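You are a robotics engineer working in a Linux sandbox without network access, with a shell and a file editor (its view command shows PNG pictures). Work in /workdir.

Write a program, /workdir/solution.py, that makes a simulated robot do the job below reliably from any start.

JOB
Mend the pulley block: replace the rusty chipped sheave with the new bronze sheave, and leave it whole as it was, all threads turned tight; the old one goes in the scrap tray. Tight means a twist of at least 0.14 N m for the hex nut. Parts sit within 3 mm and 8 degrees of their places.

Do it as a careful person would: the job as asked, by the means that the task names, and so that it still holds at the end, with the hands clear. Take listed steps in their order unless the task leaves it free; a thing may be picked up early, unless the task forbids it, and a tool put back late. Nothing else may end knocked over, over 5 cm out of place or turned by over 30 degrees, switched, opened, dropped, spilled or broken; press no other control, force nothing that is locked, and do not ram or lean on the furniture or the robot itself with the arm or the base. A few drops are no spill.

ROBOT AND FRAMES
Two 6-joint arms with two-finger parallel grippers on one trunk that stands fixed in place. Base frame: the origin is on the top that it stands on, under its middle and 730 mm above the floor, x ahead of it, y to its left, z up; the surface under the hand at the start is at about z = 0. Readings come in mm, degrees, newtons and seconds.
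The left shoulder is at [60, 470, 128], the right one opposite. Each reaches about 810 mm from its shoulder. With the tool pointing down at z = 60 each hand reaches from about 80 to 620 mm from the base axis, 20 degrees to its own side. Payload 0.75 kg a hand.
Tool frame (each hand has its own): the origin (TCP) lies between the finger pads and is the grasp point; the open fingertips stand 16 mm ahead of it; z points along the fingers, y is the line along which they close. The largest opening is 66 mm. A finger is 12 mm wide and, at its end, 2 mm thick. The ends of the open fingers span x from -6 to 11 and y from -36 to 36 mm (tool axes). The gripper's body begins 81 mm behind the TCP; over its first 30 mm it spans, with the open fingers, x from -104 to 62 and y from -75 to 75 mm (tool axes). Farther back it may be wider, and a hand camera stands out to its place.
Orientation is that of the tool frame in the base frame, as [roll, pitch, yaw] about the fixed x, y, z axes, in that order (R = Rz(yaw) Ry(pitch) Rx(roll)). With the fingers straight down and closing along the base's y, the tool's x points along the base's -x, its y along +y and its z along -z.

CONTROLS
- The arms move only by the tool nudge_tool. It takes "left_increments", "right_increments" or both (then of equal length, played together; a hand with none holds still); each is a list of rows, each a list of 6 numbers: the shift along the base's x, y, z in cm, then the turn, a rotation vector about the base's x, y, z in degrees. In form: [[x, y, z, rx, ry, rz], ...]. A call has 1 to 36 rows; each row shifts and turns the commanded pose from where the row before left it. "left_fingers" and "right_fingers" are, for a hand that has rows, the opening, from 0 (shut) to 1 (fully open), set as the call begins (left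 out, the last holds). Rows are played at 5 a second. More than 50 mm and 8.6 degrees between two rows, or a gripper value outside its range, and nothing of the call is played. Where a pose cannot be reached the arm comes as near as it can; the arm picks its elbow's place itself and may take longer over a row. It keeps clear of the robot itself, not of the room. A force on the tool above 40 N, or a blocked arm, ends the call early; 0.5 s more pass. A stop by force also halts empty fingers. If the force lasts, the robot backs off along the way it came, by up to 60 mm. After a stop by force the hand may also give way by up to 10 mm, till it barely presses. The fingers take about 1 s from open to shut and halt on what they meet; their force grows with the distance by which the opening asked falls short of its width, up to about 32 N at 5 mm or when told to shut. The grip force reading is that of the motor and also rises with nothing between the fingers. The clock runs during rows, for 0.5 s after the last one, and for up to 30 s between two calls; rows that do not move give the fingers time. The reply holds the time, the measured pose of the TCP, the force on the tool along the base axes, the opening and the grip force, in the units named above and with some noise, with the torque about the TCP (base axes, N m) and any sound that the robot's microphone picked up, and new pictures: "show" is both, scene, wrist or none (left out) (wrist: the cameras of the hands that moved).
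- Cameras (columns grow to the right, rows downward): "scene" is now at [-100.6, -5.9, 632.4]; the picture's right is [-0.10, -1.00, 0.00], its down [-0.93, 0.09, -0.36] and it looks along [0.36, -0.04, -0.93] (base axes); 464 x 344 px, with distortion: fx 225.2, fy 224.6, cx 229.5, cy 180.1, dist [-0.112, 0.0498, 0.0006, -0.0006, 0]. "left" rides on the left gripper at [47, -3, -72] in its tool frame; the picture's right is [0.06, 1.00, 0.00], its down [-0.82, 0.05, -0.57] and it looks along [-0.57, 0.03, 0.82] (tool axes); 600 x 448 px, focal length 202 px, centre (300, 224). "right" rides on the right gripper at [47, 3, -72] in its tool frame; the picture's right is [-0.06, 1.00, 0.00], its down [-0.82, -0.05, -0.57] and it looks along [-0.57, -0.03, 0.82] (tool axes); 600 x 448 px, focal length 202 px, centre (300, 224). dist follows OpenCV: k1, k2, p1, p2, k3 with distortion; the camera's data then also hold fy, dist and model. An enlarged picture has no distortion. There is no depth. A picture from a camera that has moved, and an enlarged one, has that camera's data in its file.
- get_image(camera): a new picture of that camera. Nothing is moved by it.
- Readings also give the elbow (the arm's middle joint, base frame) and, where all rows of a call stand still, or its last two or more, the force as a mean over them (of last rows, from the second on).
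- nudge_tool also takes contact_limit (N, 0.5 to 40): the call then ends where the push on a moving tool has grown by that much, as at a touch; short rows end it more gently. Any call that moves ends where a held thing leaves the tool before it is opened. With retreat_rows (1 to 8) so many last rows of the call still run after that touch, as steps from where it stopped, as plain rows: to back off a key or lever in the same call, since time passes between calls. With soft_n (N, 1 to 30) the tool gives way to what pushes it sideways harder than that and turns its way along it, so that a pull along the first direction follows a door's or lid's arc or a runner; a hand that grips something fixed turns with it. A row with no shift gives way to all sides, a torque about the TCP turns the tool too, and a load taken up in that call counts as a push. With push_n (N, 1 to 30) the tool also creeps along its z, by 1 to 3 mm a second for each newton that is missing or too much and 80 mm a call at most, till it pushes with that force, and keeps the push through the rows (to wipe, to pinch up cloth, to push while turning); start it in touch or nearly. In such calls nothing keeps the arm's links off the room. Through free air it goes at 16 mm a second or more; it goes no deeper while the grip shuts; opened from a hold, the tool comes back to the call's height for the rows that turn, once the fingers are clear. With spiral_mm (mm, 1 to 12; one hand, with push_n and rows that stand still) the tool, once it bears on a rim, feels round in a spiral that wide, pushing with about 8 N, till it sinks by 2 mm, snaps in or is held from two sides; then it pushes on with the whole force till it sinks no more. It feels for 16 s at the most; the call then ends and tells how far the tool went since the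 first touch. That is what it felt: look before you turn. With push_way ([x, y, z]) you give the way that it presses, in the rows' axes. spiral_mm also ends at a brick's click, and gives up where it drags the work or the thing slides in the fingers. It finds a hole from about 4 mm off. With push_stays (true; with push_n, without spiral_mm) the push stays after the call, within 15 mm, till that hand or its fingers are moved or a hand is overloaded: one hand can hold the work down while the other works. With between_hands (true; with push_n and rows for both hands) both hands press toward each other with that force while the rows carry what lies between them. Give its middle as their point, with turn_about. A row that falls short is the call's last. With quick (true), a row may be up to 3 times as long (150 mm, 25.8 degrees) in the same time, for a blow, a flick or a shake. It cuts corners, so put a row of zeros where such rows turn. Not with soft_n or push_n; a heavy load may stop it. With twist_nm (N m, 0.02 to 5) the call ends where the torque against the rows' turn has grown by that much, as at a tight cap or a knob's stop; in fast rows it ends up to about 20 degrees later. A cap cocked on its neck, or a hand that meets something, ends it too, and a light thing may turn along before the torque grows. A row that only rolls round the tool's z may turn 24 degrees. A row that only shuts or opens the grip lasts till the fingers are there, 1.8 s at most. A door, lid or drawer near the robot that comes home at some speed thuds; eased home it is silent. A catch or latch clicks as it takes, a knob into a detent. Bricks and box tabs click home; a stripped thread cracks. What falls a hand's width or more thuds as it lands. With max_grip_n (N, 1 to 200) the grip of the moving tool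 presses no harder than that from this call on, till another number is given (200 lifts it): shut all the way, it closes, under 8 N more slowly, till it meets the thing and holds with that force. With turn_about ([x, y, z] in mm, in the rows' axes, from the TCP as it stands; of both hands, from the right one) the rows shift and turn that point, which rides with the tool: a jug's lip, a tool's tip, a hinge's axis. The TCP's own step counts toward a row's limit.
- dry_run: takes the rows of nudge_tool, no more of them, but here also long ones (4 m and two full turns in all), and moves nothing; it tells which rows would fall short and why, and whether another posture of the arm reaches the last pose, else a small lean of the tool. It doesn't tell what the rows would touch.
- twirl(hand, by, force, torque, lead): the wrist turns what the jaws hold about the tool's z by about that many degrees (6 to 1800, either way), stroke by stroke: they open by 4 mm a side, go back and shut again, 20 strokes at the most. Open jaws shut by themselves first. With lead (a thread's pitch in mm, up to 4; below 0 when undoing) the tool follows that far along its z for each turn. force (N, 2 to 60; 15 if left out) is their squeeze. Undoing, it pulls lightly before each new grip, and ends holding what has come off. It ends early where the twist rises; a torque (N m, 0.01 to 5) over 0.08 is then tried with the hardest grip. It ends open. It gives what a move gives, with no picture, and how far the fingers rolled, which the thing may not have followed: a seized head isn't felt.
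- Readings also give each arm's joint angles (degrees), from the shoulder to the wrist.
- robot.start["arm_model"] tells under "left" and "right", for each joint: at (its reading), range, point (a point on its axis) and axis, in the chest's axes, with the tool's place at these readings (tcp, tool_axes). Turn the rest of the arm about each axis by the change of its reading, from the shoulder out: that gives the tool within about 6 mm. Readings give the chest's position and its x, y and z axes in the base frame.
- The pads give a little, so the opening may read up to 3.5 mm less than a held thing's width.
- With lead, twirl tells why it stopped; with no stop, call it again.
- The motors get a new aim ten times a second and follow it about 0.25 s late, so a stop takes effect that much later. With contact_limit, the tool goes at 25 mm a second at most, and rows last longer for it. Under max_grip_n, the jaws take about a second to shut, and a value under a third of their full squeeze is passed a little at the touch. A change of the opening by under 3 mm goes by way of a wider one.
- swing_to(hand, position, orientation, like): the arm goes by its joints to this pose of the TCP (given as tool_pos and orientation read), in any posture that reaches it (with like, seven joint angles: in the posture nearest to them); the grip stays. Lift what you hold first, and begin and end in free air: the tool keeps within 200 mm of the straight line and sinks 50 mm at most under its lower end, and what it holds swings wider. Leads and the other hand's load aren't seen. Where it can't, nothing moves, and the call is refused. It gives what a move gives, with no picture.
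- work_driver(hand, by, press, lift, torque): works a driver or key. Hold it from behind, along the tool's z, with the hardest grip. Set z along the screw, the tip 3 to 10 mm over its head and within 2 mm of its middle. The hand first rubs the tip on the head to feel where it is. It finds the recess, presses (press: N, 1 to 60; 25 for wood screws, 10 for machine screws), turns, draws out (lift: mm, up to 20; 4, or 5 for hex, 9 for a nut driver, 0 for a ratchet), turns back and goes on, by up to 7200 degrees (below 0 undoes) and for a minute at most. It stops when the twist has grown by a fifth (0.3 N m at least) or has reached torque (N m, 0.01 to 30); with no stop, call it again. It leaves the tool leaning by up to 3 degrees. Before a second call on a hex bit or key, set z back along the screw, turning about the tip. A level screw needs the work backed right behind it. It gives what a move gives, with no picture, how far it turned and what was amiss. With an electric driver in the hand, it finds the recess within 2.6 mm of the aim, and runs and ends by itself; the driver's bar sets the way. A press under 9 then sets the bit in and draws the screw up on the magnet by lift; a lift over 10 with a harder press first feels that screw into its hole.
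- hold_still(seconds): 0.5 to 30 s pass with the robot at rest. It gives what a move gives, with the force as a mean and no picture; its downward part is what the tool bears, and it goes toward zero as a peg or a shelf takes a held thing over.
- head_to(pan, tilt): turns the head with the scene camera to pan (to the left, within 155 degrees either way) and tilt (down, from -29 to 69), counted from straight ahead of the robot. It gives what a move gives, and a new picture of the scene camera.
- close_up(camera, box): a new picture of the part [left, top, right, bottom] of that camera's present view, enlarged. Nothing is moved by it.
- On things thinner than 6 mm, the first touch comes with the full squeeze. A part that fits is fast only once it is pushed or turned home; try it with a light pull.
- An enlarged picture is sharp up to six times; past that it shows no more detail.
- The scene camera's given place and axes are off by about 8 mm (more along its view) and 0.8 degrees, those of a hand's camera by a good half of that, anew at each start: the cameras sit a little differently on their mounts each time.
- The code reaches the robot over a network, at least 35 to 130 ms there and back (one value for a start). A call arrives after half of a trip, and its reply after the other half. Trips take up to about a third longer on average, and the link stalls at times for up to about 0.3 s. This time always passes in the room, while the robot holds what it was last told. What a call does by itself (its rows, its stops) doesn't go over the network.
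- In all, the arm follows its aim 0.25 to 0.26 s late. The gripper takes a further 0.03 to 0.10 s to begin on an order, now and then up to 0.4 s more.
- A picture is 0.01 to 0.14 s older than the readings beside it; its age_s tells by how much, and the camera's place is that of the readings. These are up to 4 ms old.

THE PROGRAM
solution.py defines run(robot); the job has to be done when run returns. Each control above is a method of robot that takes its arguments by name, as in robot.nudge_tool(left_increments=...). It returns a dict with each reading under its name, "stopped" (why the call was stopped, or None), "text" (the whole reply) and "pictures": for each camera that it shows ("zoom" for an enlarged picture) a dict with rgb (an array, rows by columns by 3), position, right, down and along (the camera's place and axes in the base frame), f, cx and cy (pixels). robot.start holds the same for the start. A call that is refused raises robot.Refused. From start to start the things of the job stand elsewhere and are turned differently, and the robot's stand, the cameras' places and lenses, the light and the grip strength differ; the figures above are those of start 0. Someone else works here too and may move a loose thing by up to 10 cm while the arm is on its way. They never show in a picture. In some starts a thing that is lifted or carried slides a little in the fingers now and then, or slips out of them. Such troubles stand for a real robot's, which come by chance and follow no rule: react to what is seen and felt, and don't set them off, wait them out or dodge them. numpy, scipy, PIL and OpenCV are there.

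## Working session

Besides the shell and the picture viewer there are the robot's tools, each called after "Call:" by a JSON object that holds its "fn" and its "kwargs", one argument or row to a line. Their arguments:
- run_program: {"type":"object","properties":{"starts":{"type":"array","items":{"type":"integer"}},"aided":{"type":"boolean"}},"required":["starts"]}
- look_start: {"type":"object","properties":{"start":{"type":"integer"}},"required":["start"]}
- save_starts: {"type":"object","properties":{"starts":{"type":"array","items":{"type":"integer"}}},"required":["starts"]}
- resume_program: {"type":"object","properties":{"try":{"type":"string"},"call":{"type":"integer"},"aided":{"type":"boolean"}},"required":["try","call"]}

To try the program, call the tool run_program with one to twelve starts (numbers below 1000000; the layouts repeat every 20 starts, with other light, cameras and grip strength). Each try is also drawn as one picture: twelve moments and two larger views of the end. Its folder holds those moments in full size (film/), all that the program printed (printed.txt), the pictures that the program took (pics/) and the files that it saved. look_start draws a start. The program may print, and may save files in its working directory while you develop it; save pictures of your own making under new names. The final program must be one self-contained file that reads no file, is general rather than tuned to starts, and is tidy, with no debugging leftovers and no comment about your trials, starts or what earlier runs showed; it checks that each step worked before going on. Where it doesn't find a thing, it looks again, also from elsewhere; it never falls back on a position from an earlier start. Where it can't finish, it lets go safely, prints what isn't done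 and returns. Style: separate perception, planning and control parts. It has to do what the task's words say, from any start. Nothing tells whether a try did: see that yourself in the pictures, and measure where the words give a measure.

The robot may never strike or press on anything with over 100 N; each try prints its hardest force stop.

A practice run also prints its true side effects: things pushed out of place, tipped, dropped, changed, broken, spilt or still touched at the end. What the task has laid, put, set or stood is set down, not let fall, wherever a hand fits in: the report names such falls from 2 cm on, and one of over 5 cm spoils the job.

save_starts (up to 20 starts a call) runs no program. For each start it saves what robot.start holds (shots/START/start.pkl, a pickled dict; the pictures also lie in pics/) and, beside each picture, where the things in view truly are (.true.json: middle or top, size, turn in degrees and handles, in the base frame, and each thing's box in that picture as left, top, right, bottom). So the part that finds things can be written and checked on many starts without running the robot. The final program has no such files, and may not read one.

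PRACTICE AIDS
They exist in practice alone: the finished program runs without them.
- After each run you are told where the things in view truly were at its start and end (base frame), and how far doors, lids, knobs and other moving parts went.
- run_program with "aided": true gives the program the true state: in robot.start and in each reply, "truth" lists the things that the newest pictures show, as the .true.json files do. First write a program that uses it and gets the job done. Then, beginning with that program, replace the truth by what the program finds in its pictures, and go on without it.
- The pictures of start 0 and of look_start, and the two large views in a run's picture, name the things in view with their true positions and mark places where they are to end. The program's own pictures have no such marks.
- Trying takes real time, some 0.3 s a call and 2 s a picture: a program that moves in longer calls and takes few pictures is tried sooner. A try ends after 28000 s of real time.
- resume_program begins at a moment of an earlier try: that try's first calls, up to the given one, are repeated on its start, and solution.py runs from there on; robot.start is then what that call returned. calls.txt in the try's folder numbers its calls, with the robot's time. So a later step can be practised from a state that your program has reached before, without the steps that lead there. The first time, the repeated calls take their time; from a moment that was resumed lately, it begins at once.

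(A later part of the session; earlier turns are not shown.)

View /workdir/v/m0.png

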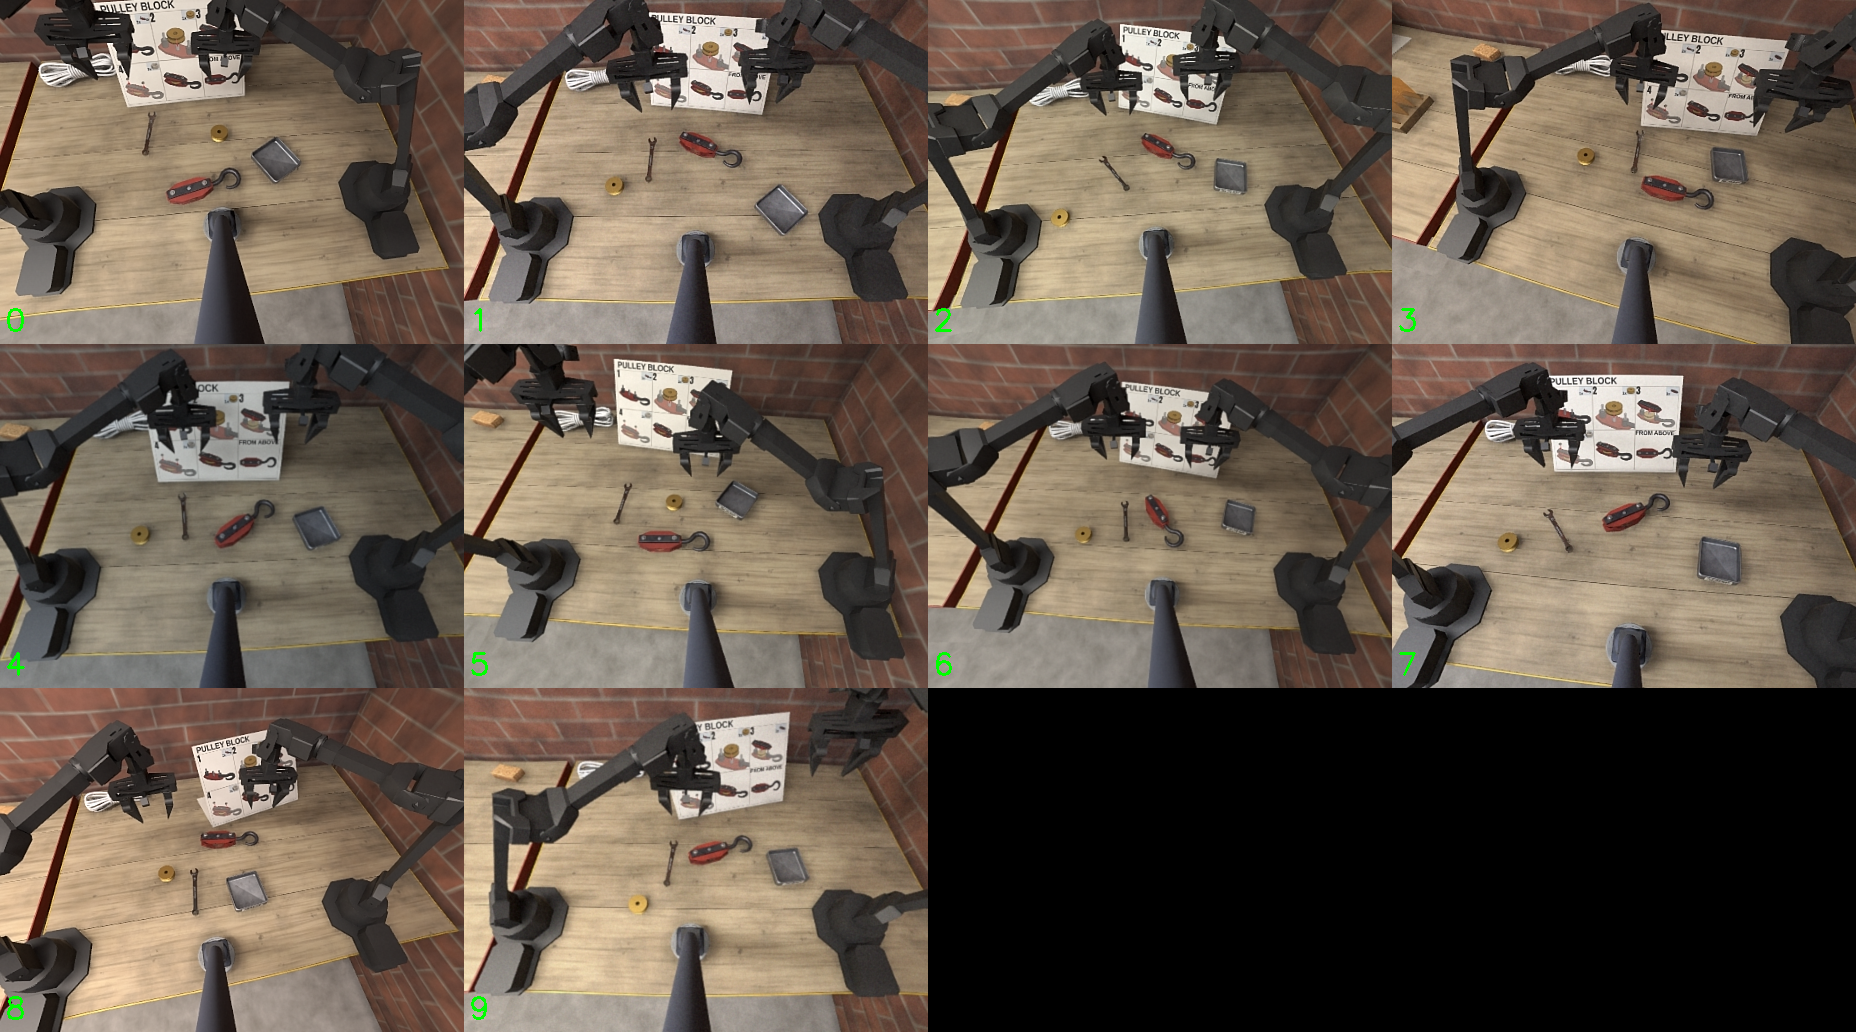

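View /workdir/v/m1.png

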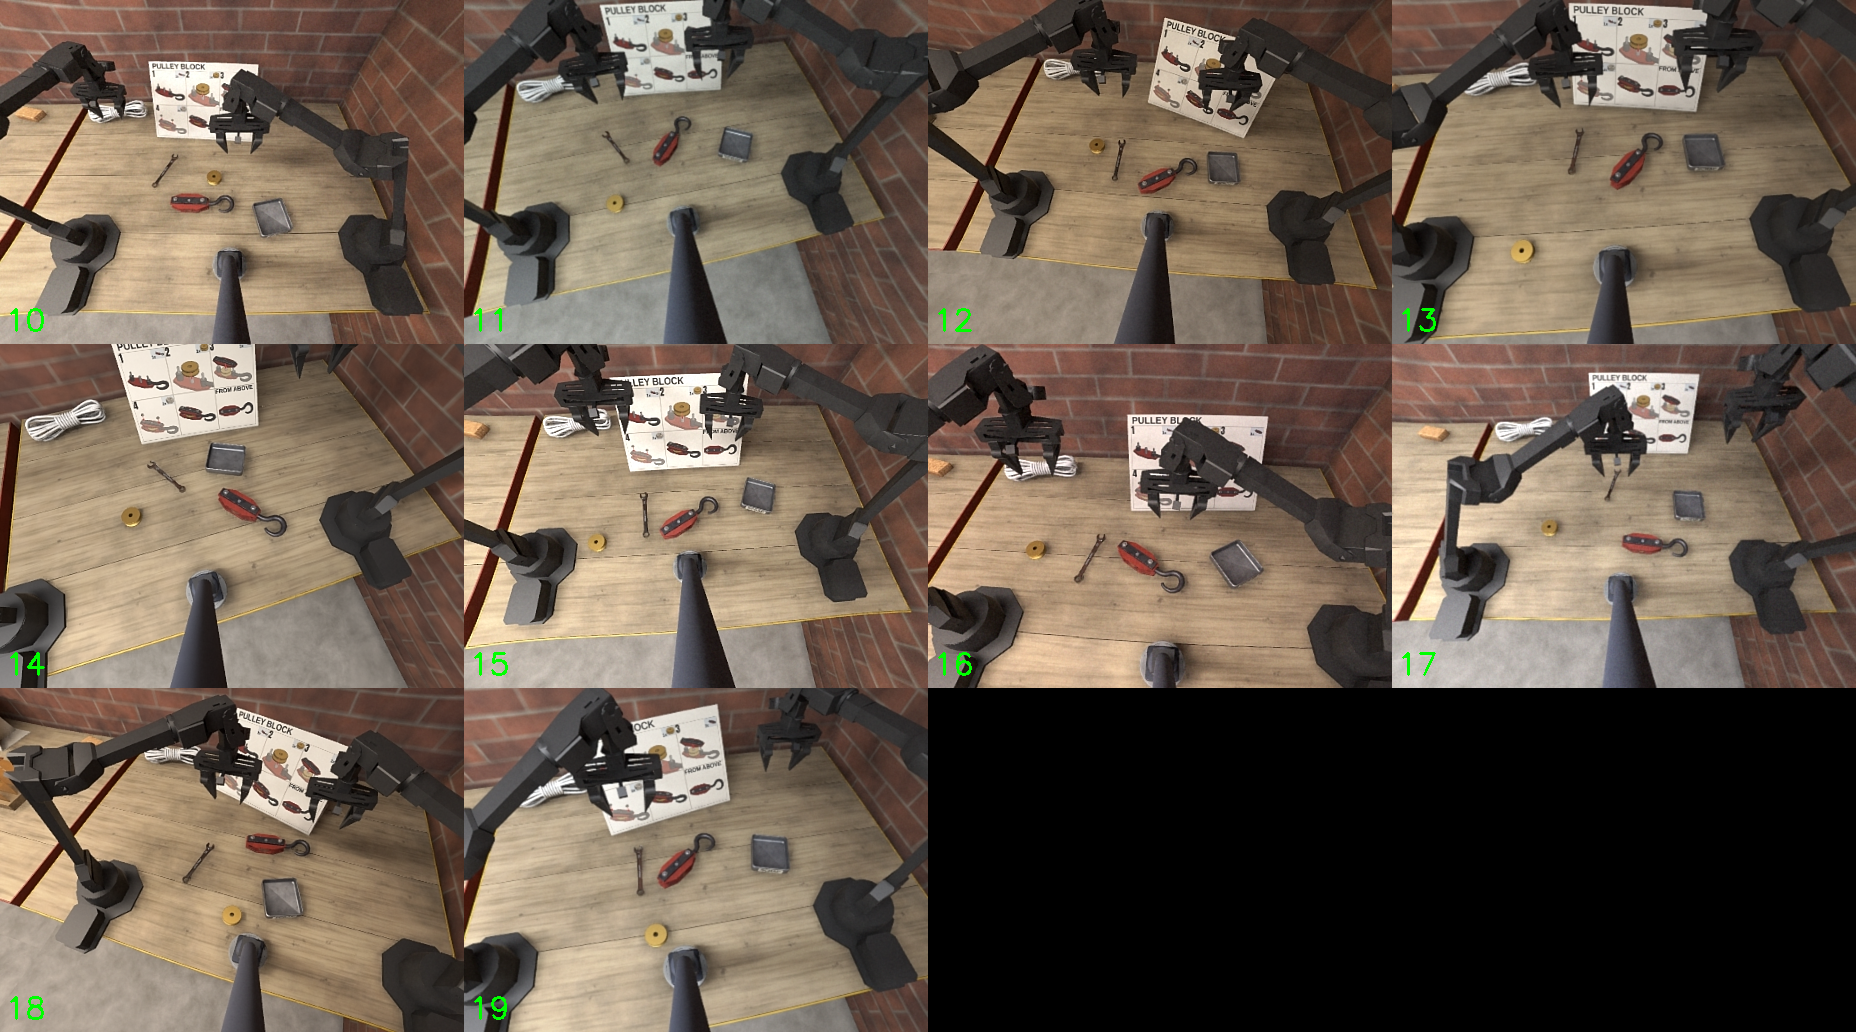

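```bash
cd /workdir && cat > solution.py <<'E'
import numpy as np, json
def run(robot):
    s=robot.start
    print(json.dumps(s.get('truth')))
    r=robot.head_to(pan=-10,tilt=45)
    print(r['text'])
    T={t['name']:t for t in r['truth']}
    print(T)
    r=robot.close_up(camera='scene',box=[120,50,320,200])
    print(r['text'])
    print({k:(v if k!='rgb' else v.shape) for k,v in r['pictures']['zoom'].items()})
    r=robot.head_to(pan=-17,tilt=65)
    r=robot.close_up(camera='scene',box=[210,135,295,200])
    print({k:(v if k!='rgb' else v.shape) for k,v in r['pictures']['zoom'].items()})
    print(json.dumps(r.get('truth')))
    p=np.array(s['right_tool_pos']); g=np.array([213,-154,110.])
    d=(g-p)/10/12
    r=robot.nudge_tool(right_increments=[[*d,0,0,0]]*12+[[0]*6]*2,show='both')
    print(r['text'])
    print(json.dumps(r.get('truth')))
    r=robot.close_up(camera='right',box=[150,50,450,274])
    print({k:(v if k!='rgb' else v.shape) for k,v in r['pictures']['zoom'].items()})
    r=robot.close_up(camera='right',box=[250,130,350,205])
    print({k:(v if k!='rgb' else v.shape) for k,v in r['pictures']['zoom'].items()})
    r=robot.nudge_tool(right_increments=[[0]*6]*2,right_fingers=0,show='both')
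    print(r['text'])
    r=robot.close_up(camera='scene',box=[190,60,320,190])
    r=robot.nudge_tool(right_increments=[[0]*6]*2,right_fingers=0.3,show='both')
    print(r['text'])
    print(dir(robot))
E
```

```text
(no output)
```

Call:
{"fn": "run_program", "kwargs": {
  "starts": [14],
  "aided": true
}}

```text
start 14: the program ran to its end; ended at 10 s after 10 calls; force stops 0; side effects: none; picture: runs/002_start14/film.png
truly, at the start (base frame, mm): hook block middle [178.0, -184.0, 26.0], turned -141.0 degrees; new bronze sheave middle [272.0, 158.0, 10.0], turned -124.0 degrees; upper cheek middle [213.0, -154.0, 35.0], turned -141.0 degrees; hex nut middle [249.0, -125.0, 44.0], turned -141.0 degrees; hex nut middle [177.0, -182.0, 44.0], turned -141.0 degrees; rusty chipped sheave middle [213.0, -154.0, 17.0], turned -141.0 degrees; scrap top [390.0, -168.0, 4.0], turned 155.0 degrees; scrap tray middle [390.0, -168.0, 13.0], turned 155.0 degrees; hank of rope middle [720.0, 330.0, 44.0], turned -78.0 degrees
truly, at the end (base frame, mm): hook block middle [178.0, -184.0, 26.0], turned -141.0 degrees; new bronze sheave middle [272.0, 158.0, 10.0], turned -124.0 degrees; upper cheek middle [213.0, -154.0, 35.0], turned -141.0 degrees; hex nut middle [249.0, -125.0, 44.0], turned -141.0 degrees; hex nut middle [177.0, -182.0, 44.0], turned -141.0 degrees; rusty chipped sheave middle [213.0, -154.0, 17.0], turned -141.0 degrees; scrap top [390.0, -168.0, 4.0], turned 155.0 degrees; scrap tray middle [390.0, -168.0, 13.0], turned 155.0 degrees; spanner middle [389.0, 34.0, 4.0], turned 31.0 degrees; hank of rope middle [720.0, 330.0, 44.0], turned -78.0 degrees; pulley block leaflet middle [628.0, -127.0, 133.0], turned -95.0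 degrees
8.0, 'age_s': 0.041, 'rgb': (448, 600, 3)}
{'position': array([ 162.4, -154.1,  185.7]), 'right': array([ 5.900e-02,  9.983e-01, -8.000e-04]), 'down': array([ 0.8166, -0.0478,  0.5752]), 'along': array([ 0.5742, -0.0345, -0.818 ]), 'f': 1207.3, 'cx': 300.0, 'cy': 561.5, 'age_s': 0.047, 'rgb': (448, 600, 3)}
clock: 8.3
left_tool_pos: [395.7, 469.3, 203.8]
left_orientation: [179.8, -0.6, -180.0]
left_wrist_force: [0.8, 0.5, 0.9]
left_mean force: [0.94, 0.48, 1.16]
left_wrist_torque: [-0.07, 0.12, -0.03]
left_gripper_width: 66.1
left_grip_force: 0.0
left_joint angles: [0.2, -3.9, 0.0, 99.2, -0.2, 85.3, 0.2]
left_elbow: [99.1, 470.0, 431.1]
right_tool_pos: [210.4, -156.5, 113.2]
right_orientation: [180.0, 0.1, -179.9]
right_wrist_force: [0.5, -1.2, 1.5]
right_mean force: [0.29, -0.3, 2.34]
right_wrist_torque: [0.14, -0.07, 0.0]
right_gripper_width: 0.0
right_grip_force: 26.1
right_joint angles: [64.4, 1.9, 0.0, 110.2, 0.0, 67.9, 64.2]
right_elbow: [90.0, -407.1, 426.0]
right joints allow a turn about the tool's z of: [110.0, -240.0]
chest position: [0.1, -0.1, 128.0]
chest axes: [[1.0, 0.0, 0.0], [0.0, 1.0, 0.0], [0.0, 0.0, 1.0]]
head pan, tilt: [-16.9, 65.1]
clock: 9.7
left_tool_pos: [395.7, 469.3, 203.8]
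left_orientation: [179.8, -0.6, -180.0]
left_wrist_force: [0.2, -0.3, 1.3]
left_mean force: [0.85, 0.52, 0.89]
left_wrist_torque: [-0.07, 0.1, -0.05]
left_gripper_width: 66.1
left_grip_force: 0.0
left_joint angles: [0.2, -3.9, 0.0, 99.2, -0.2, 85.3, 0.2]
left_elbow: [99.1, 470.0, 431.1]
right_tool_pos: [210.2, -156.9, 112.5]
right_orientation: [-179.8, 0.0, -179.9]
right_wrist_force: [-0.5, -2.6, 0.8]
right_mean force: [-0.86, -2.97, 1.02]
right_wrist_torque: [0.13, -0.1, 0.02]
right_gripper_width: 20.1
right_grip_force: 0.0
right_joint angles: [64.4, 2.1, 0.0, 110.2, 0.0, 68.0, 64.2]
right_elbow: [90.0, -407.1, 426.0]
right joints allow a turn about the tool's z of: [110.0, -240.0]
chest position: [0.1, -0.1, 128.0]
chest axes: [[1.0, 0.0, 0.0], [0.0, 1.0, 0.0], [0.0, 0.0, 1.0]]
head pan, tilt: [-16.9, 65.1]
['Refused', '__class__', '__delattr__', '__dict__', '__dir__', '__doc__', '__eq__', '__firstlineno__', '__format__', '__ge__', '__getattr__', '__getattribute__', '__getstate__', '__gt__', '__hash__', '__init__', '__init_subclass__', '__le__', '__lt__', '__module__', '__ne__', '__new__', '__reduce__', '__reduce_ex__', '__repr__', '__setattr__', '__sizeof__', '__static_attributes__', '__str__', '__subclasshook__', '__weakref__', '_answer', '_n', 'start']
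```

```bash
cd /workdir && ls runs/* runs/002_start14/*; cat runs/002_start14/calls.txt; head -c 9000 runs/002_start14/printed.txt
```

```text
runs/002_start14/calls.txt
runs/002_start14/film.png
runs/002_start14/printed.txt
runs/002_start14/solution.py

runs/002_start14:
calls.txt
film
film.png
pics
printed.txt
solution.py

runs/002_start14/film:
00_0s.png
01_1s.png
02_1s.png
03_3s.png
04_3s.png
05_6s.png
06_6s.png
07_8s.png
08_8s.png
09_10s.png
10_10s.png
11_10s.png

runs/002_start14/pics:
000_left.json
000_left.png
000_right.json
000_right.png
000_scene.json
000_scene.png
001_scene.json
001_scene.png
002_zoom.json
002_zoom.png
003_scene.json
003_scene.png
004_zoom.json
004_zoom.png
005_right.json
005_right.png
005_scene.json
005_scene.png
006_zoom.json
006_zoom.png
007_zoom.json
007_zoom.png
008_right.json
008_right.png
008_scene.json
008_scene.png
009_zoom.json
009_zoom.png
010_right.json
010_right.png
010_scene.json
010_scene.png
1 1.3 s head_to
2 1.4 s close_up
3 2.8 s head_to
4 2.9 s close_up
5 6.3 s nudge_tool
6 6.4 s close_up
7 6.5 s close_up
8 8.3 s nudge_tool
9 8.5 s close_up
10 9.7 s nudge_tool
[{"name": "hook block", "centre": [178.0, -184.0, 26.0], "size": [225.0, 78.0, 51.0], "yaw": -141.0, "tilt": 0, "foot_top_z": [0.0, 51.0]}, {"name": "new bronze sheave", "centre": [272.0, 158.0, 10.0], "size": [56.0, 56.0, 20.0], "yaw": -124.0, "tilt": 0, "foot_top_z": [0.0, 20.0]}, {"name": "upper cheek", "centre": [213.0, -154.0, 35.0], "size": [132.0, 58.0, 12.0], "yaw": -141.0, "tilt": 0, "foot_top_z": [28.0, 41.0]}, {"name": "hex nut", "centre": [249.0, -125.0, 44.0], "size": [13.0, 15.0, 6.0], "yaw": -141.0, "tilt": 0, "foot_top_z": [41.0, 47.0]}, {"name": "hex nut", "centre": [177.0, -182.0, 44.0], "size": [13.0, 15.0, 6.0], "yaw": -141.0, "tilt": 0, "foot_top_z":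 [40.0, 47.0]}, {"name": "rusty chipped sheave", "centre": [213.0, -154.0, 17.0], "size": [56.0, 56.0, 20.0], "yaw": -141.0, "tilt": 0, "foot_top_z": [7.0, 27.0]}, {"name": "scrap", "top": [390.0, -168.0, 4.0], "size": [104.0, 114.0], "yaw": 155.0}, {"name": "scrap tray", "centre": [390.0, -168.0, 13.0], "size": [110.0, 120.0, 26.0], "yaw": 155.0, "tilt": 0, "foot_top_z": [0.0, 26.0]}, {"name": "hank of rope", "centre": [720.0, 330.0, 44.0], "size": [267.0, 87.0, 89.0], "yaw": -78.0, "tilt": 0, "foot_top_z": [0.0, 89.0]}]
clock: 1.3
left_tool_pos: [395.7, 469.6, 204.2]
left_orientation: [179.8, -0.6, -180.0]
left_wrist_force: [0.7, 1.1, 2.0]
left_wrist_torque: [-0.06, 0.27, 0.02]
left_gripper_width: 66.1
left_grip_force: 0.0
left_joint angles: [0.2, -3.9, 0.0, 99.1, -0.2, 85.4, 0.2]
left_elbow: [99.1, 470.0, 431.1]
right_tool_pos: [303.6, -331.8, 344.5]
right_orientation: [-179.8, -0.4, -179.9]
right_wrist_force: [0.4, -0.3, -0.9]
right_wrist_torque: [0.06, -0.11, 0.02]
right_gripper_width: 66.1
right_grip_force: 0.0
right_joint angles: [29.6, -10.7, 0.0, 79.1, 0.0, 112.1, 29.5]
right_elbow: [62.0, -468.7, 434.0]
chest position: [0.1, -0.1, 128.0]
chest axes: [[1.0, 0.0, 0.0], [0.0, 1.0, 0.0], [0.0, 0.0, 1.0]]
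head pan, tilt: [-10.0, 45.1]
{'hook block': {'name': 'hook block', 'centre': [178.0, -184.0, 26.0], 'size': [225.0, 78.0, 51.0], 'yaw': -141.0, 'tilt': 0, 'foot_top_z': [0.0, 51.0]}, 'new bronze sheave': {'name': 'new bronze sheave', 'centre': [272.0, 158.0, 10.0], 'size': [56.0, 56.0, 20.0], 'yaw': -124.0, 'tilt': 0, 'foot_top_z': [0.0, 20.0]}, 'upper cheek': {'name': 'upper cheek', 'centre': [213.0, -154.0, 35.0], 'size': [132.0, 58.0, 12.0], 'yaw': -141.0, 'tilt': 0, 'foot_top_z': [28.0, 41.0]}, 'hex nut': {'name': 'hex nut', 'centre': [177.0, -182.0, 44.0], 'size': [13.0, 15.0, 6.0], 'yaw': -141.0, 'tilt': 0, 'foot_top_z': [40.0, 47.0]}, 'rusty chipped sheave': {'name': 'rusty chipped sheave', 'centre': [213.0, -154.0, 17.0], 'size': [56.0, 56.0, 20.0], 'yaw': -141.0, 'tilt': 0, 'foot_top_z': [7.0, 27.0]}, 'scrap': {'name': 'scrap', 'top': [390.0, -168.0, 4.0], 'size': [104.0, 114.0], 'yaw': 155.0}, 'scrap tray': {'name': 'scrap tray', 'centre': [390.0, -168.0, 13.0], 'size': [110.0, 120.0, 26.0], 'yaw': 155.0, 'tilt': 0, 'foot_top_z': [0.0, 26.0]}, 'hank of rope': {'name': 'hank of rope', 'centre': [720.0, 330.0, 44.0], 'size': [267.0, 87.0, 89.0], 'yaw': -78.0, 'tilt': 0, 'foot_top_z': [0.0, 89.0]}}
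2.21 times; it has an f, cx and cy of its own
{'position': array([-72.7, -15.4, 663.5]), 'right': array([-0.1739, -0.9848,  0.    ]), 'down': array([-0.6971,  0.1231, -0.7063]), 'along': array([ 0.6955, -0.1228, -0.7079]), 'f': 526.9, 'cx': 254.2, 'cy': 302.9, 'age_s': 0.023, 'rgb': (348, 464, 3)}
{'position': array([-97.8, -19. , 636.4]), 'right': array([-0.2914, -0.9566,  0.    ]), 'down': array([-0.8674,  0.2642, -0.4218]), 'along': array([ 0.4035, -0.1229, -0.9067]), 'f': 1256.5, 'cx': 108.7, 'cy': 241.6, 'age_s': 0.048, 'rgb': (348, 464, 3)}
[{"name": "hook block", "centre": [178.0, -184.0, 26.0], "size": [225.0, 78.0, 51.0], "yaw": -141.0, "tilt": 0, "foot_top_z": [0.0, 51.0]}, {"name": "new bronze sheave", "centre": [272.0, 158.0, 10.0], "size": [56.0, 56.0, 20.0], "yaw": -124.0, "tilt": 0, "foot_top_z": [0.0, 20.0]}, {"name": "upper cheek", "centre": [213.0, -154.0, 35.0], "size": [132.0, 58.0, 12.0], "yaw": -141.0, "tilt": 0, "foot_top_z": [28.0, 41.0]}, {"name": "hex nut", "centre": [249.0, -125.0, 44.0], "size": [13.0, 15.0, 6.0], "yaw": -141.0, "tilt": 0, "foot_top_z": [41.0, 47.0]}, {"name": "hex nut", "centre": [177.0, -182.0, 44.0], "size": [13.0, 15.0, 6.0], "yaw": -141.0, "tilt": 0, "foot_top_z": [40.0, 47.0]}, {"name": "rusty chipped sheave", "centre": [213.0, -154.0, 17.0], "size": [56.0, 56.0, 20.0], "yaw": -141.0, "tilt": 0, "foot_top_z": [7.0, 27.0]}, {"name": "scrap", "top": [390.0, -168.0, 4.0], "size": [104.0, 114.0], "yaw": 155.0}, {"name": "scrap tray", "centre": [390.0, -168.0, 13.0], "size": [110.0, 120.0, 26.0], "yaw": 155.0, "tilt": 0, "foot_top_z": [0.0, 26.0]}, {"name": "hank of rope", "centre": [720.0, 330.0, 44.0], "size": [267.0, 87.0, 89.0], "yaw": -78.0, "tilt": 0, "foot_top_z": [0.0, 89.0]}]
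clock: 6.3
left_tool_pos: [395.7, 469.4, 203.9]
left_orientation: [179.8, -0.6, -180.0]
left_wrist_force: [0.9, -0.5, 0.8]
left_mean force: [0.73, 0.19, 1.13]
left_wrist_torque: [-0.02, 0.16, -0.01]
left_gripper_width: 66.1
left_grip_force: 0.0
left_joint angles: [0.2, -3.9, 0.0, 99.2, -0.2, 85.3, 0.2]
left_elbow: [99.1, 470.0, 431.1]
right_tool_pos: [210.5, -156.9, 114.6]
right_orientation: [-179.9, 0.1, -179.9]
right_wrist_force: [1.4, -0.1, 4.0]
right_mean force: [0.67, 1.15, 3.36]
right_wrist_torque: [-0.22, 0.1, 0.01]
right_gripper_width: 66.1
right_grip_force: 0.2
right_joint angles: [64.4, 1.9, 0.0, 110.0, 0.0, 68.2, 64.2]
right_elbow: [90.0, -408.1, 425.9]
right joints allow a turn about the tool's z of: [110.0, -240.0]
chest position: [0.1, -0.1, 128.0]
chest axes: [[1.0, 0.0, 0.0], [0.0, 1.0, 0.0], [0.0, 0.0, 1.0]]
head pan, tilt: [-16.9, 65.1]
[{"name": "hook block", "centre": [178.0, -184.0, 26.0], "size": [225.0, 78.0, 51.0], "yaw": -141.0, "tilt": 0, "foot_top_z": [0.0, 51.0]}, {"name": "new bronze sheave", "centre": [272.0, 158.0, 10.0], "size": [56.0, 56.0, 20.0], "yaw": -124.0, "tilt": 0, "foot_top_z": [0.0, 20.0]}, {"name": "upper cheek", "centre": [213.0, -154.0, 35.0], "size": [132.0, 58.0, 12.0], "yaw": -141.0, "tilt": 0, "foot_top_z": [28.0, 41.0]}, {"name": "hex nut", "centre": [249.0, -125.0, 44.0], "size": [13.0, 15.0, 6.0], "yaw": -141.0, "tilt": 0, "foot_top_z": [41.0, 47.0]}, {"name": "hex nut", "centre": [177.0, -182.0, 44.0], "size": [13.0, 15.0, 6.0], "yaw": -141.0, "tilt": 0, "foot_top_z": [40.0, 47.0]}, {"name": "rusty chipped sheave", "centre": [213.0, -154.0, 17.0], "size": [56.0, 56.0, 20.0], "yaw": -141.0, "tilt": 0, "foot_top_z": [7.0, 27.0]}, {"name": "scrap", "top": [390.0, -168.0, 4.0], "size": [104.0, 114.0], "yaw": 155.0}, {"name":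 "scrap tray", "centre": [390.0, -168.0, 13.0], "size": [110.0, 120.0, 26.0], "yaw": 155.0, "tilt": 0, "foot_top_z": [0.0, 26.0]}, {"name": "spanner", "centre": [389.0, 34.0, 4.0], "size": [174.0, 30.0, 9.0], "yaw": 31.0, "tilt": 1, "foot_top_z": [-2.0, 9.0], "handles": [[390.0, 33.0, 4.0]]}, {"name": "hank of rope", "centre": [720.0, 330.0, 44.0], "size": [267.0, 87.0, 89.0], "yaw": -78.0, "tilt": 0, "foot_top_z": [0.0, 89.0]}, {"name": "pulley block leaflet", "centre": [628.0, -127.0, 133.0], "size": [420.0, 193.0, 265.0], "yaw": -95.0, "tilt": 0, "foot_top_z": [0.0, 265.0]}]
{'position': array([ 162.4, -154. ,  185.7]), 'right': array([ 5.900e-02,  9.983e-01, -7.000e-04]), 'down': array([ 0.8165, -0.0478,  0.5752]), 'along': array([ 0.5742, -0.0345, -0.818 ]), 'f': 404.2, 'cx': 300.0, 'cy': 348.0, 'age_s': 0.041, 'rgb': (448, 600, 3)}
{'position': array([ 162.4, -154.1,  185.7]), 'right': array([ 5.900e-02,  9.983e-01, -8.000e-04]), 'down': array([ 0.8166, -0.0478,  0.5752]), 'along': array([ 0.5742, -0.0345, -0.818 ]), 'f': 1207.3, 'cx': 300.0, 'cy': 561.5, 'age_s': 0.047, 'rgb': (448, 600, 3)}
clock: 8.3
left_tool_pos: [395.7, 469.3, 203.8]
left_orientation: [179.8, -0.6, -180.0]
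left_wrist_force: [0.8, 0.5, 0.9]
left_mean force: [0.94, 0.48, 1.16]
left_wrist_torque: [-0.07, 0.12, -0.03]
left_gripper_width: 66.1
left_grip_force: 0.0
left_joint angles: [0.2, -3.9, 0.0, 99.2, -0.2, 85.3, 0.2]
left_elbow: [99.1, 470.0, 431.1]
right_tool_pos: [210.4, -156.5, 113.2]
right_orientation: [180.0, 0.1, -179.9]
right_wrist_force: [0.5, -1.2, 1.5]
right_mean force: [0.29, -0.3, 2.34]
right_wrist_torque: [0.14, -0.07, 0.0]
right_gripper_width: 0.0
right_grip_force: 26.1
right_joint angles: [64.4, 1.9, 0.0, 110.2, 0.0, 67.9, 64.2]
right_elbow: [90.0, -407.1, 426.0]
right joints allow a turn about the tool's z of: [110.0, -240.0]
chest position: [0.1, -0.1, 128.0]
chest axes: [[1.0, 0.0, 0.0], [0.0, 1.0, 0.0], [0.0, 0.0, 1.0]]
head pan, tilt: [-16.9, 65.1]
clock: 9.7
left_tool_pos: [395.7, 469.3, 203.8]
left_orientation: [179.8, -0.6, -180.0]
left_wrist_force: [0.2, -0.3, 1.3]
left_mean force: [0.85, 0.52, 0.89]
left_wrist_torque: [-0.07, 0.1, -0.05]
left_gripper_width: 66.1
left_grip_force: 0.0
left_joint angles: [0.2, -3.9, 0.0, 99.2, -0.2, 85.3, 0.2]
left_elbow: [99.1
```

View /workdir/runs/002_start14/film.png

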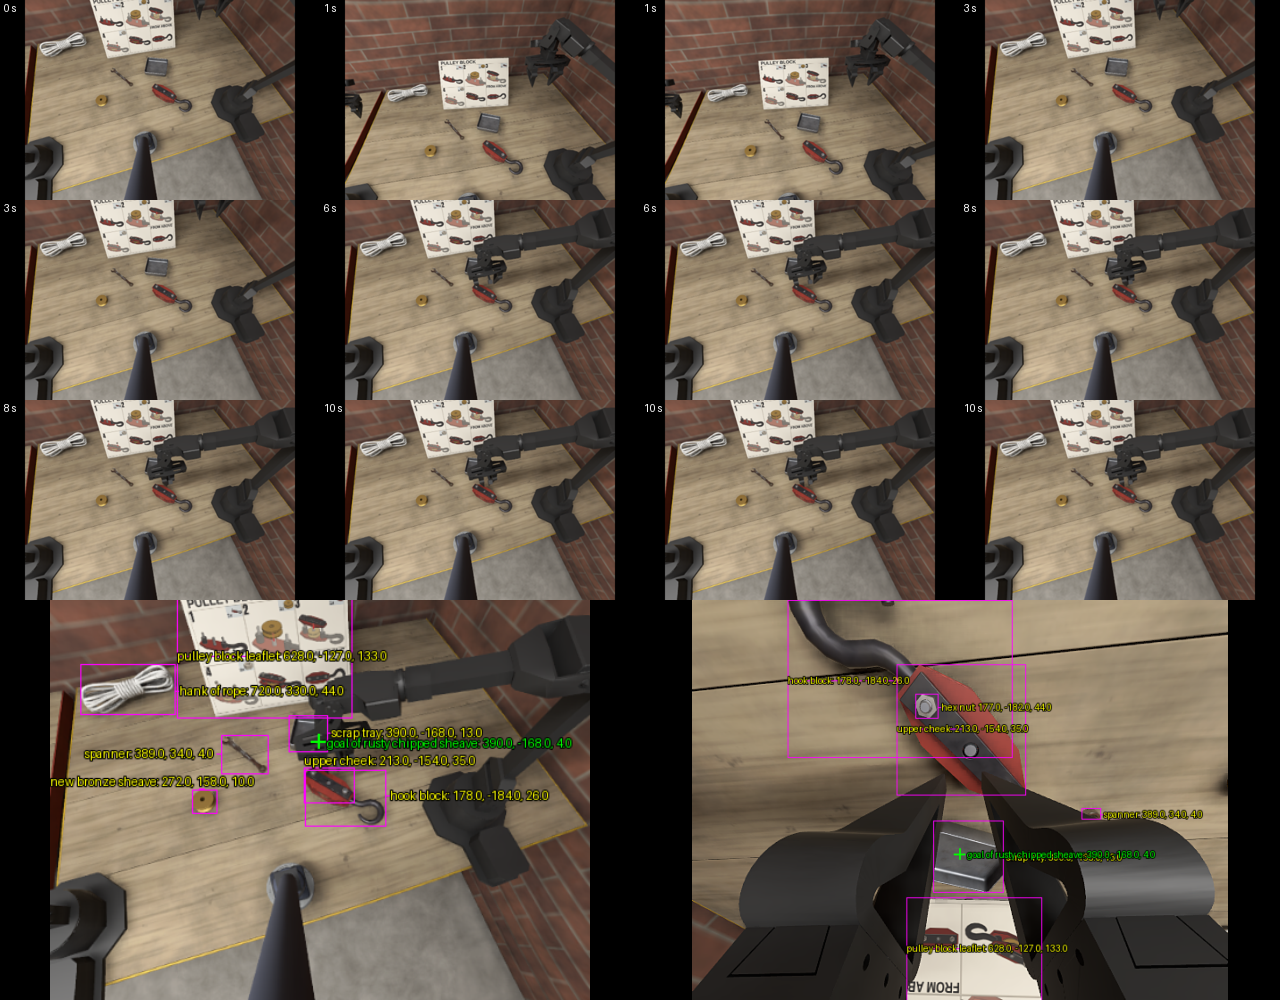

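```bash
cd /workdir && cat > mont.py <<'E'
import sys,cv2,numpy as np,os
def mont(files,out,cols=3,w=600,h=448,label=True):
    ims=[]
    for f in files:
        im=cv2.imread(f) if isinstance(f,str) else f
        im=cv2.resize(im,(w,h),interpolation=cv2.INTER_AREA if im.shape[1]>w else cv2.INTER_CUBIC)
        if label and isinstance(f,str): cv2.putText(im,os.path.basename(f)[:-4],(3,14),0,0.5,(0,255,0),1)
        ims.append(im)
    while len(ims)%cols: ims.append(np.zeros_like(ims[0]))
    cv2.imwrite(out,np.vstack([np.hstack(ims[i:i+cols]) for i in range(0,len(ims),cols)]))
if __name__=='__main__':
    cols=int(sys.argv[1]); w=int(sys.argv[2])
    mont(sys.argv[3:],'/workdir/v/m.png',cols,w,w*448//600)
E
cd runs/002_start14/pics && python3 /workdir/mont.py 3 600 002_zoom.png 004_zoom.png 005_right.png 006_zoom.png 007_zoom.png 008_right.png 009_zoom.png 010_right.png
```

```text
(no output)
```

View /workdir/v/m.png

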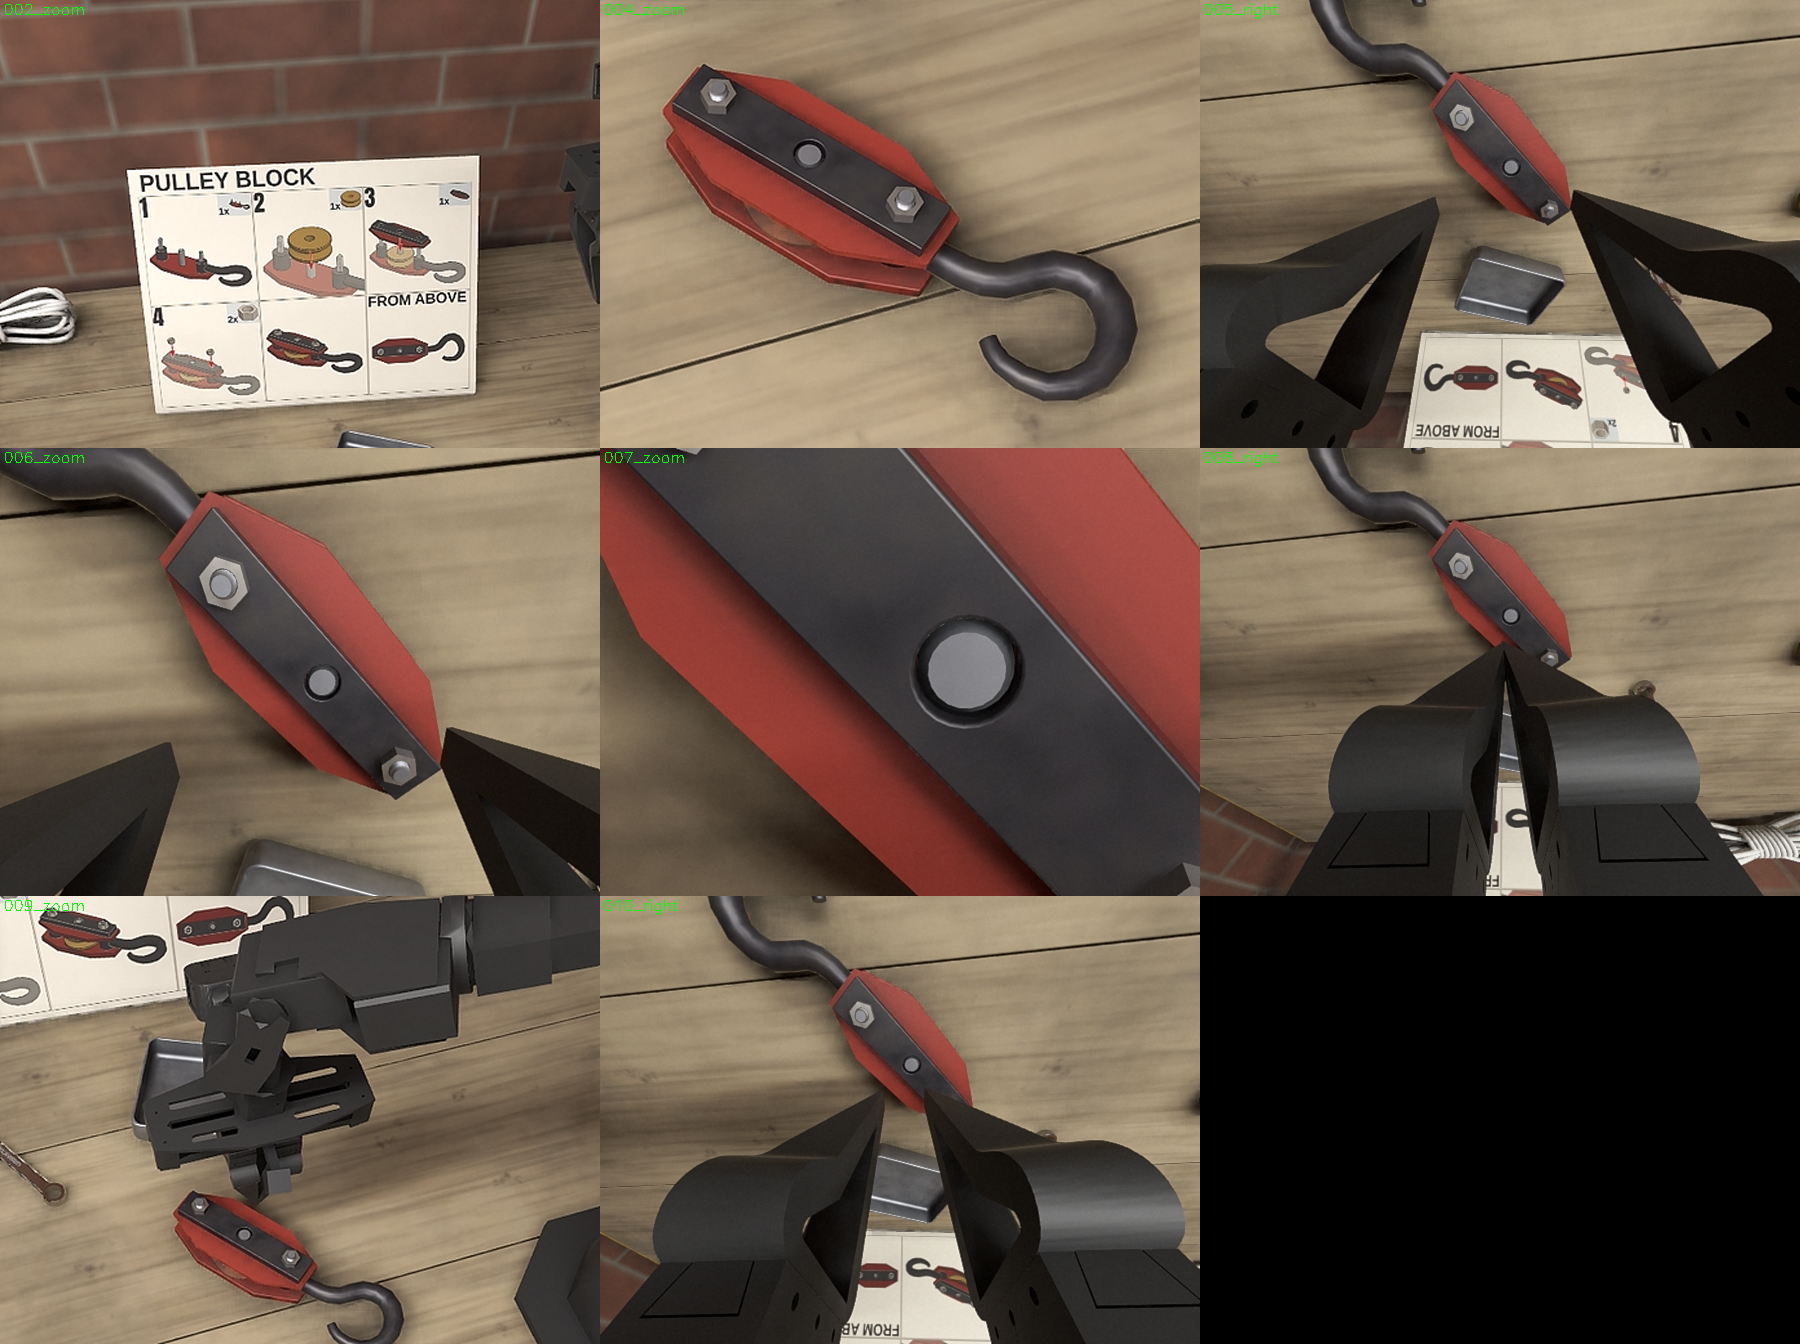

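```bash
cd /workdir && mkdir -p dev && cat > dev/log.py <<'E'

class Logged:
    """development only: writes every call and reply to log.jsonl"""
    def __init__(self, robot):
        import json
        self._r=robot; self.start=robot.start; self.Refused=robot.Refused; self._n=0; self._p=0
        self._f=open('log.jsonl','w'); self._w('start',{},robot.start)
    def _w(self,name,kw,r):
        import json
        d={k:v for k,v in r.items() if k!='pictures'}
        pics=list((r.get('pictures') or {}).keys())
        if pics and name!='start': self._p+=1
        self._f.write(json.dumps(dict(n=self._n,call=name,kw=kw,pic=self._p if pics else None,pics=pics,r=d),default=lambda o:o.tolist())+'\n'); self._f.flush()
    def note(self,**kw):
        import json
        self._f.write(json.dumps(dict(n=self._n,call='note',kw=kw,pic=None,pics=[],r={}),default=lambda o:o.tolist())+'\n'); self._f.flush()
    def __getattr__(self,name):
        fn=getattr(self._r,name)
        def call(**kw):
            self._n+=1
            r=fn(**kw); self._w(name,kw,r); return r
        return call
E
cat > dev/ex2.py <<'E'
import numpy as np, json
from scipy.spatial.transform import Rotation as Rot
def down(yaw): return Rot.from_euler('z',yaw,degrees=True).as_matrix()@np.diag([-1.,1,-1])
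class Arm:
    def __init__(s,robot,h):
        s.robot=robot; s.h=h; s.r=robot.start; s.cp,s.cR=s.pose()
    def pose(s): return np.array(s.r[s.h+'_tool_pos']),Rot.from_euler('xyz',s.r[s.h+'_orientation'],degrees=True).as_matrix()
    def go(s,p,R,fing=None,**kw):
        d=np.array(p)-s.cp; w=Rot.from_matrix(R@s.cR.T).as_rotvec(degrees=True)
        n=int(max(1,np.ceil(np.linalg.norm(d)/25),np.ceil(np.linalg.norm(w)/8)))
        a={s.h+'_increments':[[*(d/10/n),*(w/n)]]*n+[[0]*6]*2}
        if fing is not None: a[s.h+'_fingers']=fing
        s.r=s.robot.nudge_tool(**a,**kw); s.cp=np.array(p,float); s.cR=R
        return s.r
def proj(pic,P):
    d=P-pic['position']; z=d@pic['along']
    return np.stack([d@pic['right']/z*pic['f']+pic['cx'],d@pic['down']/z*pic['f']+pic['cy']],-1)
def run(robot):
    robot=Logged(robot)
    T={t['name']:t for t in robot.start['truth']}
    c=np.array(T['upper cheek']['centre']); yaw=T['upper cheek']['yaw']
    u=np.array([np.cos(np.radians(yaw)),np.sin(np.radians(yaw)),0]); v=np.array([-u[1],u[0],0])
    L=Arm(robot,'left'); R=Arm(robot,'right')
    L.go([250,330,250],down(0)); R.go([250,-330,250],down(0))
    p=robot.get_image(camera='scene')['pictures']['scene']
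    q=proj(p,c)
    robot.close_up(camera='scene',box=[q[0]-39,q[1]-29,q[0]+39,q[1]+29])
    for A in (R,L):
        y0=yaw+90
        def shot():
            pic=A.r['pictures'][A.h]
            P=np.array([c+a*u*75+b*v*40 for a in(-1,1) for b in (-1,1)])
            q=proj(pic,P); lo=np.clip(q.min(0)-8,0,[600,448]); hi=np.clip(q.max(0)+8,0,[600,448])
            robot.close_up(camera=A.h,box=[lo[0],lo[1],hi[0],hi[1]])
        for dy,dp in [(0,(0,0,100)),(60,(0,0,100)),(-60,(0,0,100)),(-120 if A is R else 120,(0,0,100)),(0,(0,0,100)),(0,(0,0,75)),(0,(-30,40,130)),(0,(-30,-40,130)),(0,(-30,0,180))]:
            A.go([c[0]+dp[0],c[1]+dp[1],dp[2]],down(y0+dy),show='wrist'); shot()
        A.go([c[0]-130,c[1],100],down(0))
        for f in (1,0.6,0.3,0.0):
            A.go(A.cp,A.cR,fing=f); A.go(A.cp,A.cR)
            robot.close_up(camera=A.h,box=[180,150,420,330])
        A.go(A.cp,A.cR,fing=1)
        if A is R:
            for ax in range(3):
                for st in [1]*6+[-1]*10+[1]*4:
                    d=np.zeros(3); d[ax]=st
                    A.go(A.cp+d,A.cR)
        A.go([250,330 if A is L else -330,250],down(0))
E
cat dev/ex2.py dev/log.py > solution.py
```

```text
(no output)
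```

Call:
{"fn": "run_program", "kwargs": {
  "starts": [1,9],
  "aided": true
}}

```text
start 1: the program ran to its end; ended at 169 s after 130 calls; force stops 0; side effects: none; picture: runs/003_start1/film.png
truly, at the start (base frame, mm): hook block middle [324.0, -54.0, 26.0], turned -117.0 degrees; new bronze sheave middle [199.0, 251.0, 10.0], turned 140.0 degrees; upper cheek middle [344.0, -11.0, 35.0], turned -117.0 degrees; hex nut middle [365.0, 29.0, 44.0], turned -117.0 degrees; hex nut middle [323.0, -52.0, 44.0], turned -117.0 degrees; rusty chipped sheave middle [344.0, -12.0, 17.0], turned -117.0 degrees; scrap top [115.0, -251.0, 4.0], turned -52.0 degrees; spanner middle [300.0, 147.0, 4.0], turned 0.0 degrees; scrap tray middle [115.0, -251.0, 13.0], turned -52.0 degrees; pulley block leaflet middle [610.0, -55.0, 133.0], turned -98.0 degrees
truly, at the end (base frame, mm): hook block middle [324.0, -54.0, 26.0], turned -117.0 degrees; new bronze sheave middle [199.0, 251.0, 10.0], turned 140.0 degrees; upper cheek middle [344.0, -11.0, 35.0], turned -117.0 degrees; hex nut middle [365.0, 29.0, 44.0], turned -117.0 degrees; hex nut middle [323.0, -52.0, 44.0], turned -117.0 degrees; rusty chipped sheave middle [344.0, -12.0, 17.0], turned -117.0 degrees; scrap top [115.0, -251.0, 4.0], turned -52.0 degrees; scrap tray middle [115.0, -251.0, 13.0], turned -52.0 degrees; spanner middle [300.0, 147.0, 4.0], turned 0.0 degrees

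start 9: the program ran to its end; ended at 162 s after 130 calls; force stops 0; side effects: none; picture: runs/003_start9/film.png
truly, at the start (base frame, mm): hook block middle [302.0, -101.0, 26.0], turned -72.0 degrees; new bronze sheave middle [110.0, 154.0, 10.0], turned -43.0 degrees; upper cheek middle [286.0, -57.0, 35.0], turned -72.0 degrees; hex nut middle [272.0, -13.0, 44.0], turned -72.0 degrees; hex nut middle [300.0, -101.0, 44.0], turned -72.0 degrees; scrap top [242.0, -312.0, 4.0], turned -82.0 degrees; spanner middle [258.0, 67.0, 4.0], turned -6.0 degrees; scrap tray middle [242.0, -312.0, 13.0], turned -82.0 degrees; pulley block leaflet middle [582.0, -132.0, 133.0], turned -75.0 degrees
truly, at the end (base frame, mm): hook block middle [302.0, -101.0, 26.0], turned -72.0 degrees; new bronze sheave middle [110.0, 154.0, 10.0], turned -43.0 degrees; upper cheek middle [286.0, -57.0, 35.0], turned -72.0 degrees; hex nut middle [272.0, -13.0, 44.0], turned -72.0 degrees; hex nut middle [300.0, -101.0, 44.0], turned -72.0 degrees; rusty chipped sheave middle [286.0, -57.0, 17.0], turned -72.0 degrees; scrap top [242.0, -312.0, 4.0], turned -82.0 degrees; scrap tray middle [242.0, -312.0, 13.0], turned -82.0 degrees; spanner middle [258.0, 67.0, 4.0], turned -6.0 degrees; pulley block leaflet middle [582.0, -132.0, 133.0], turned -75.0 degrees
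```

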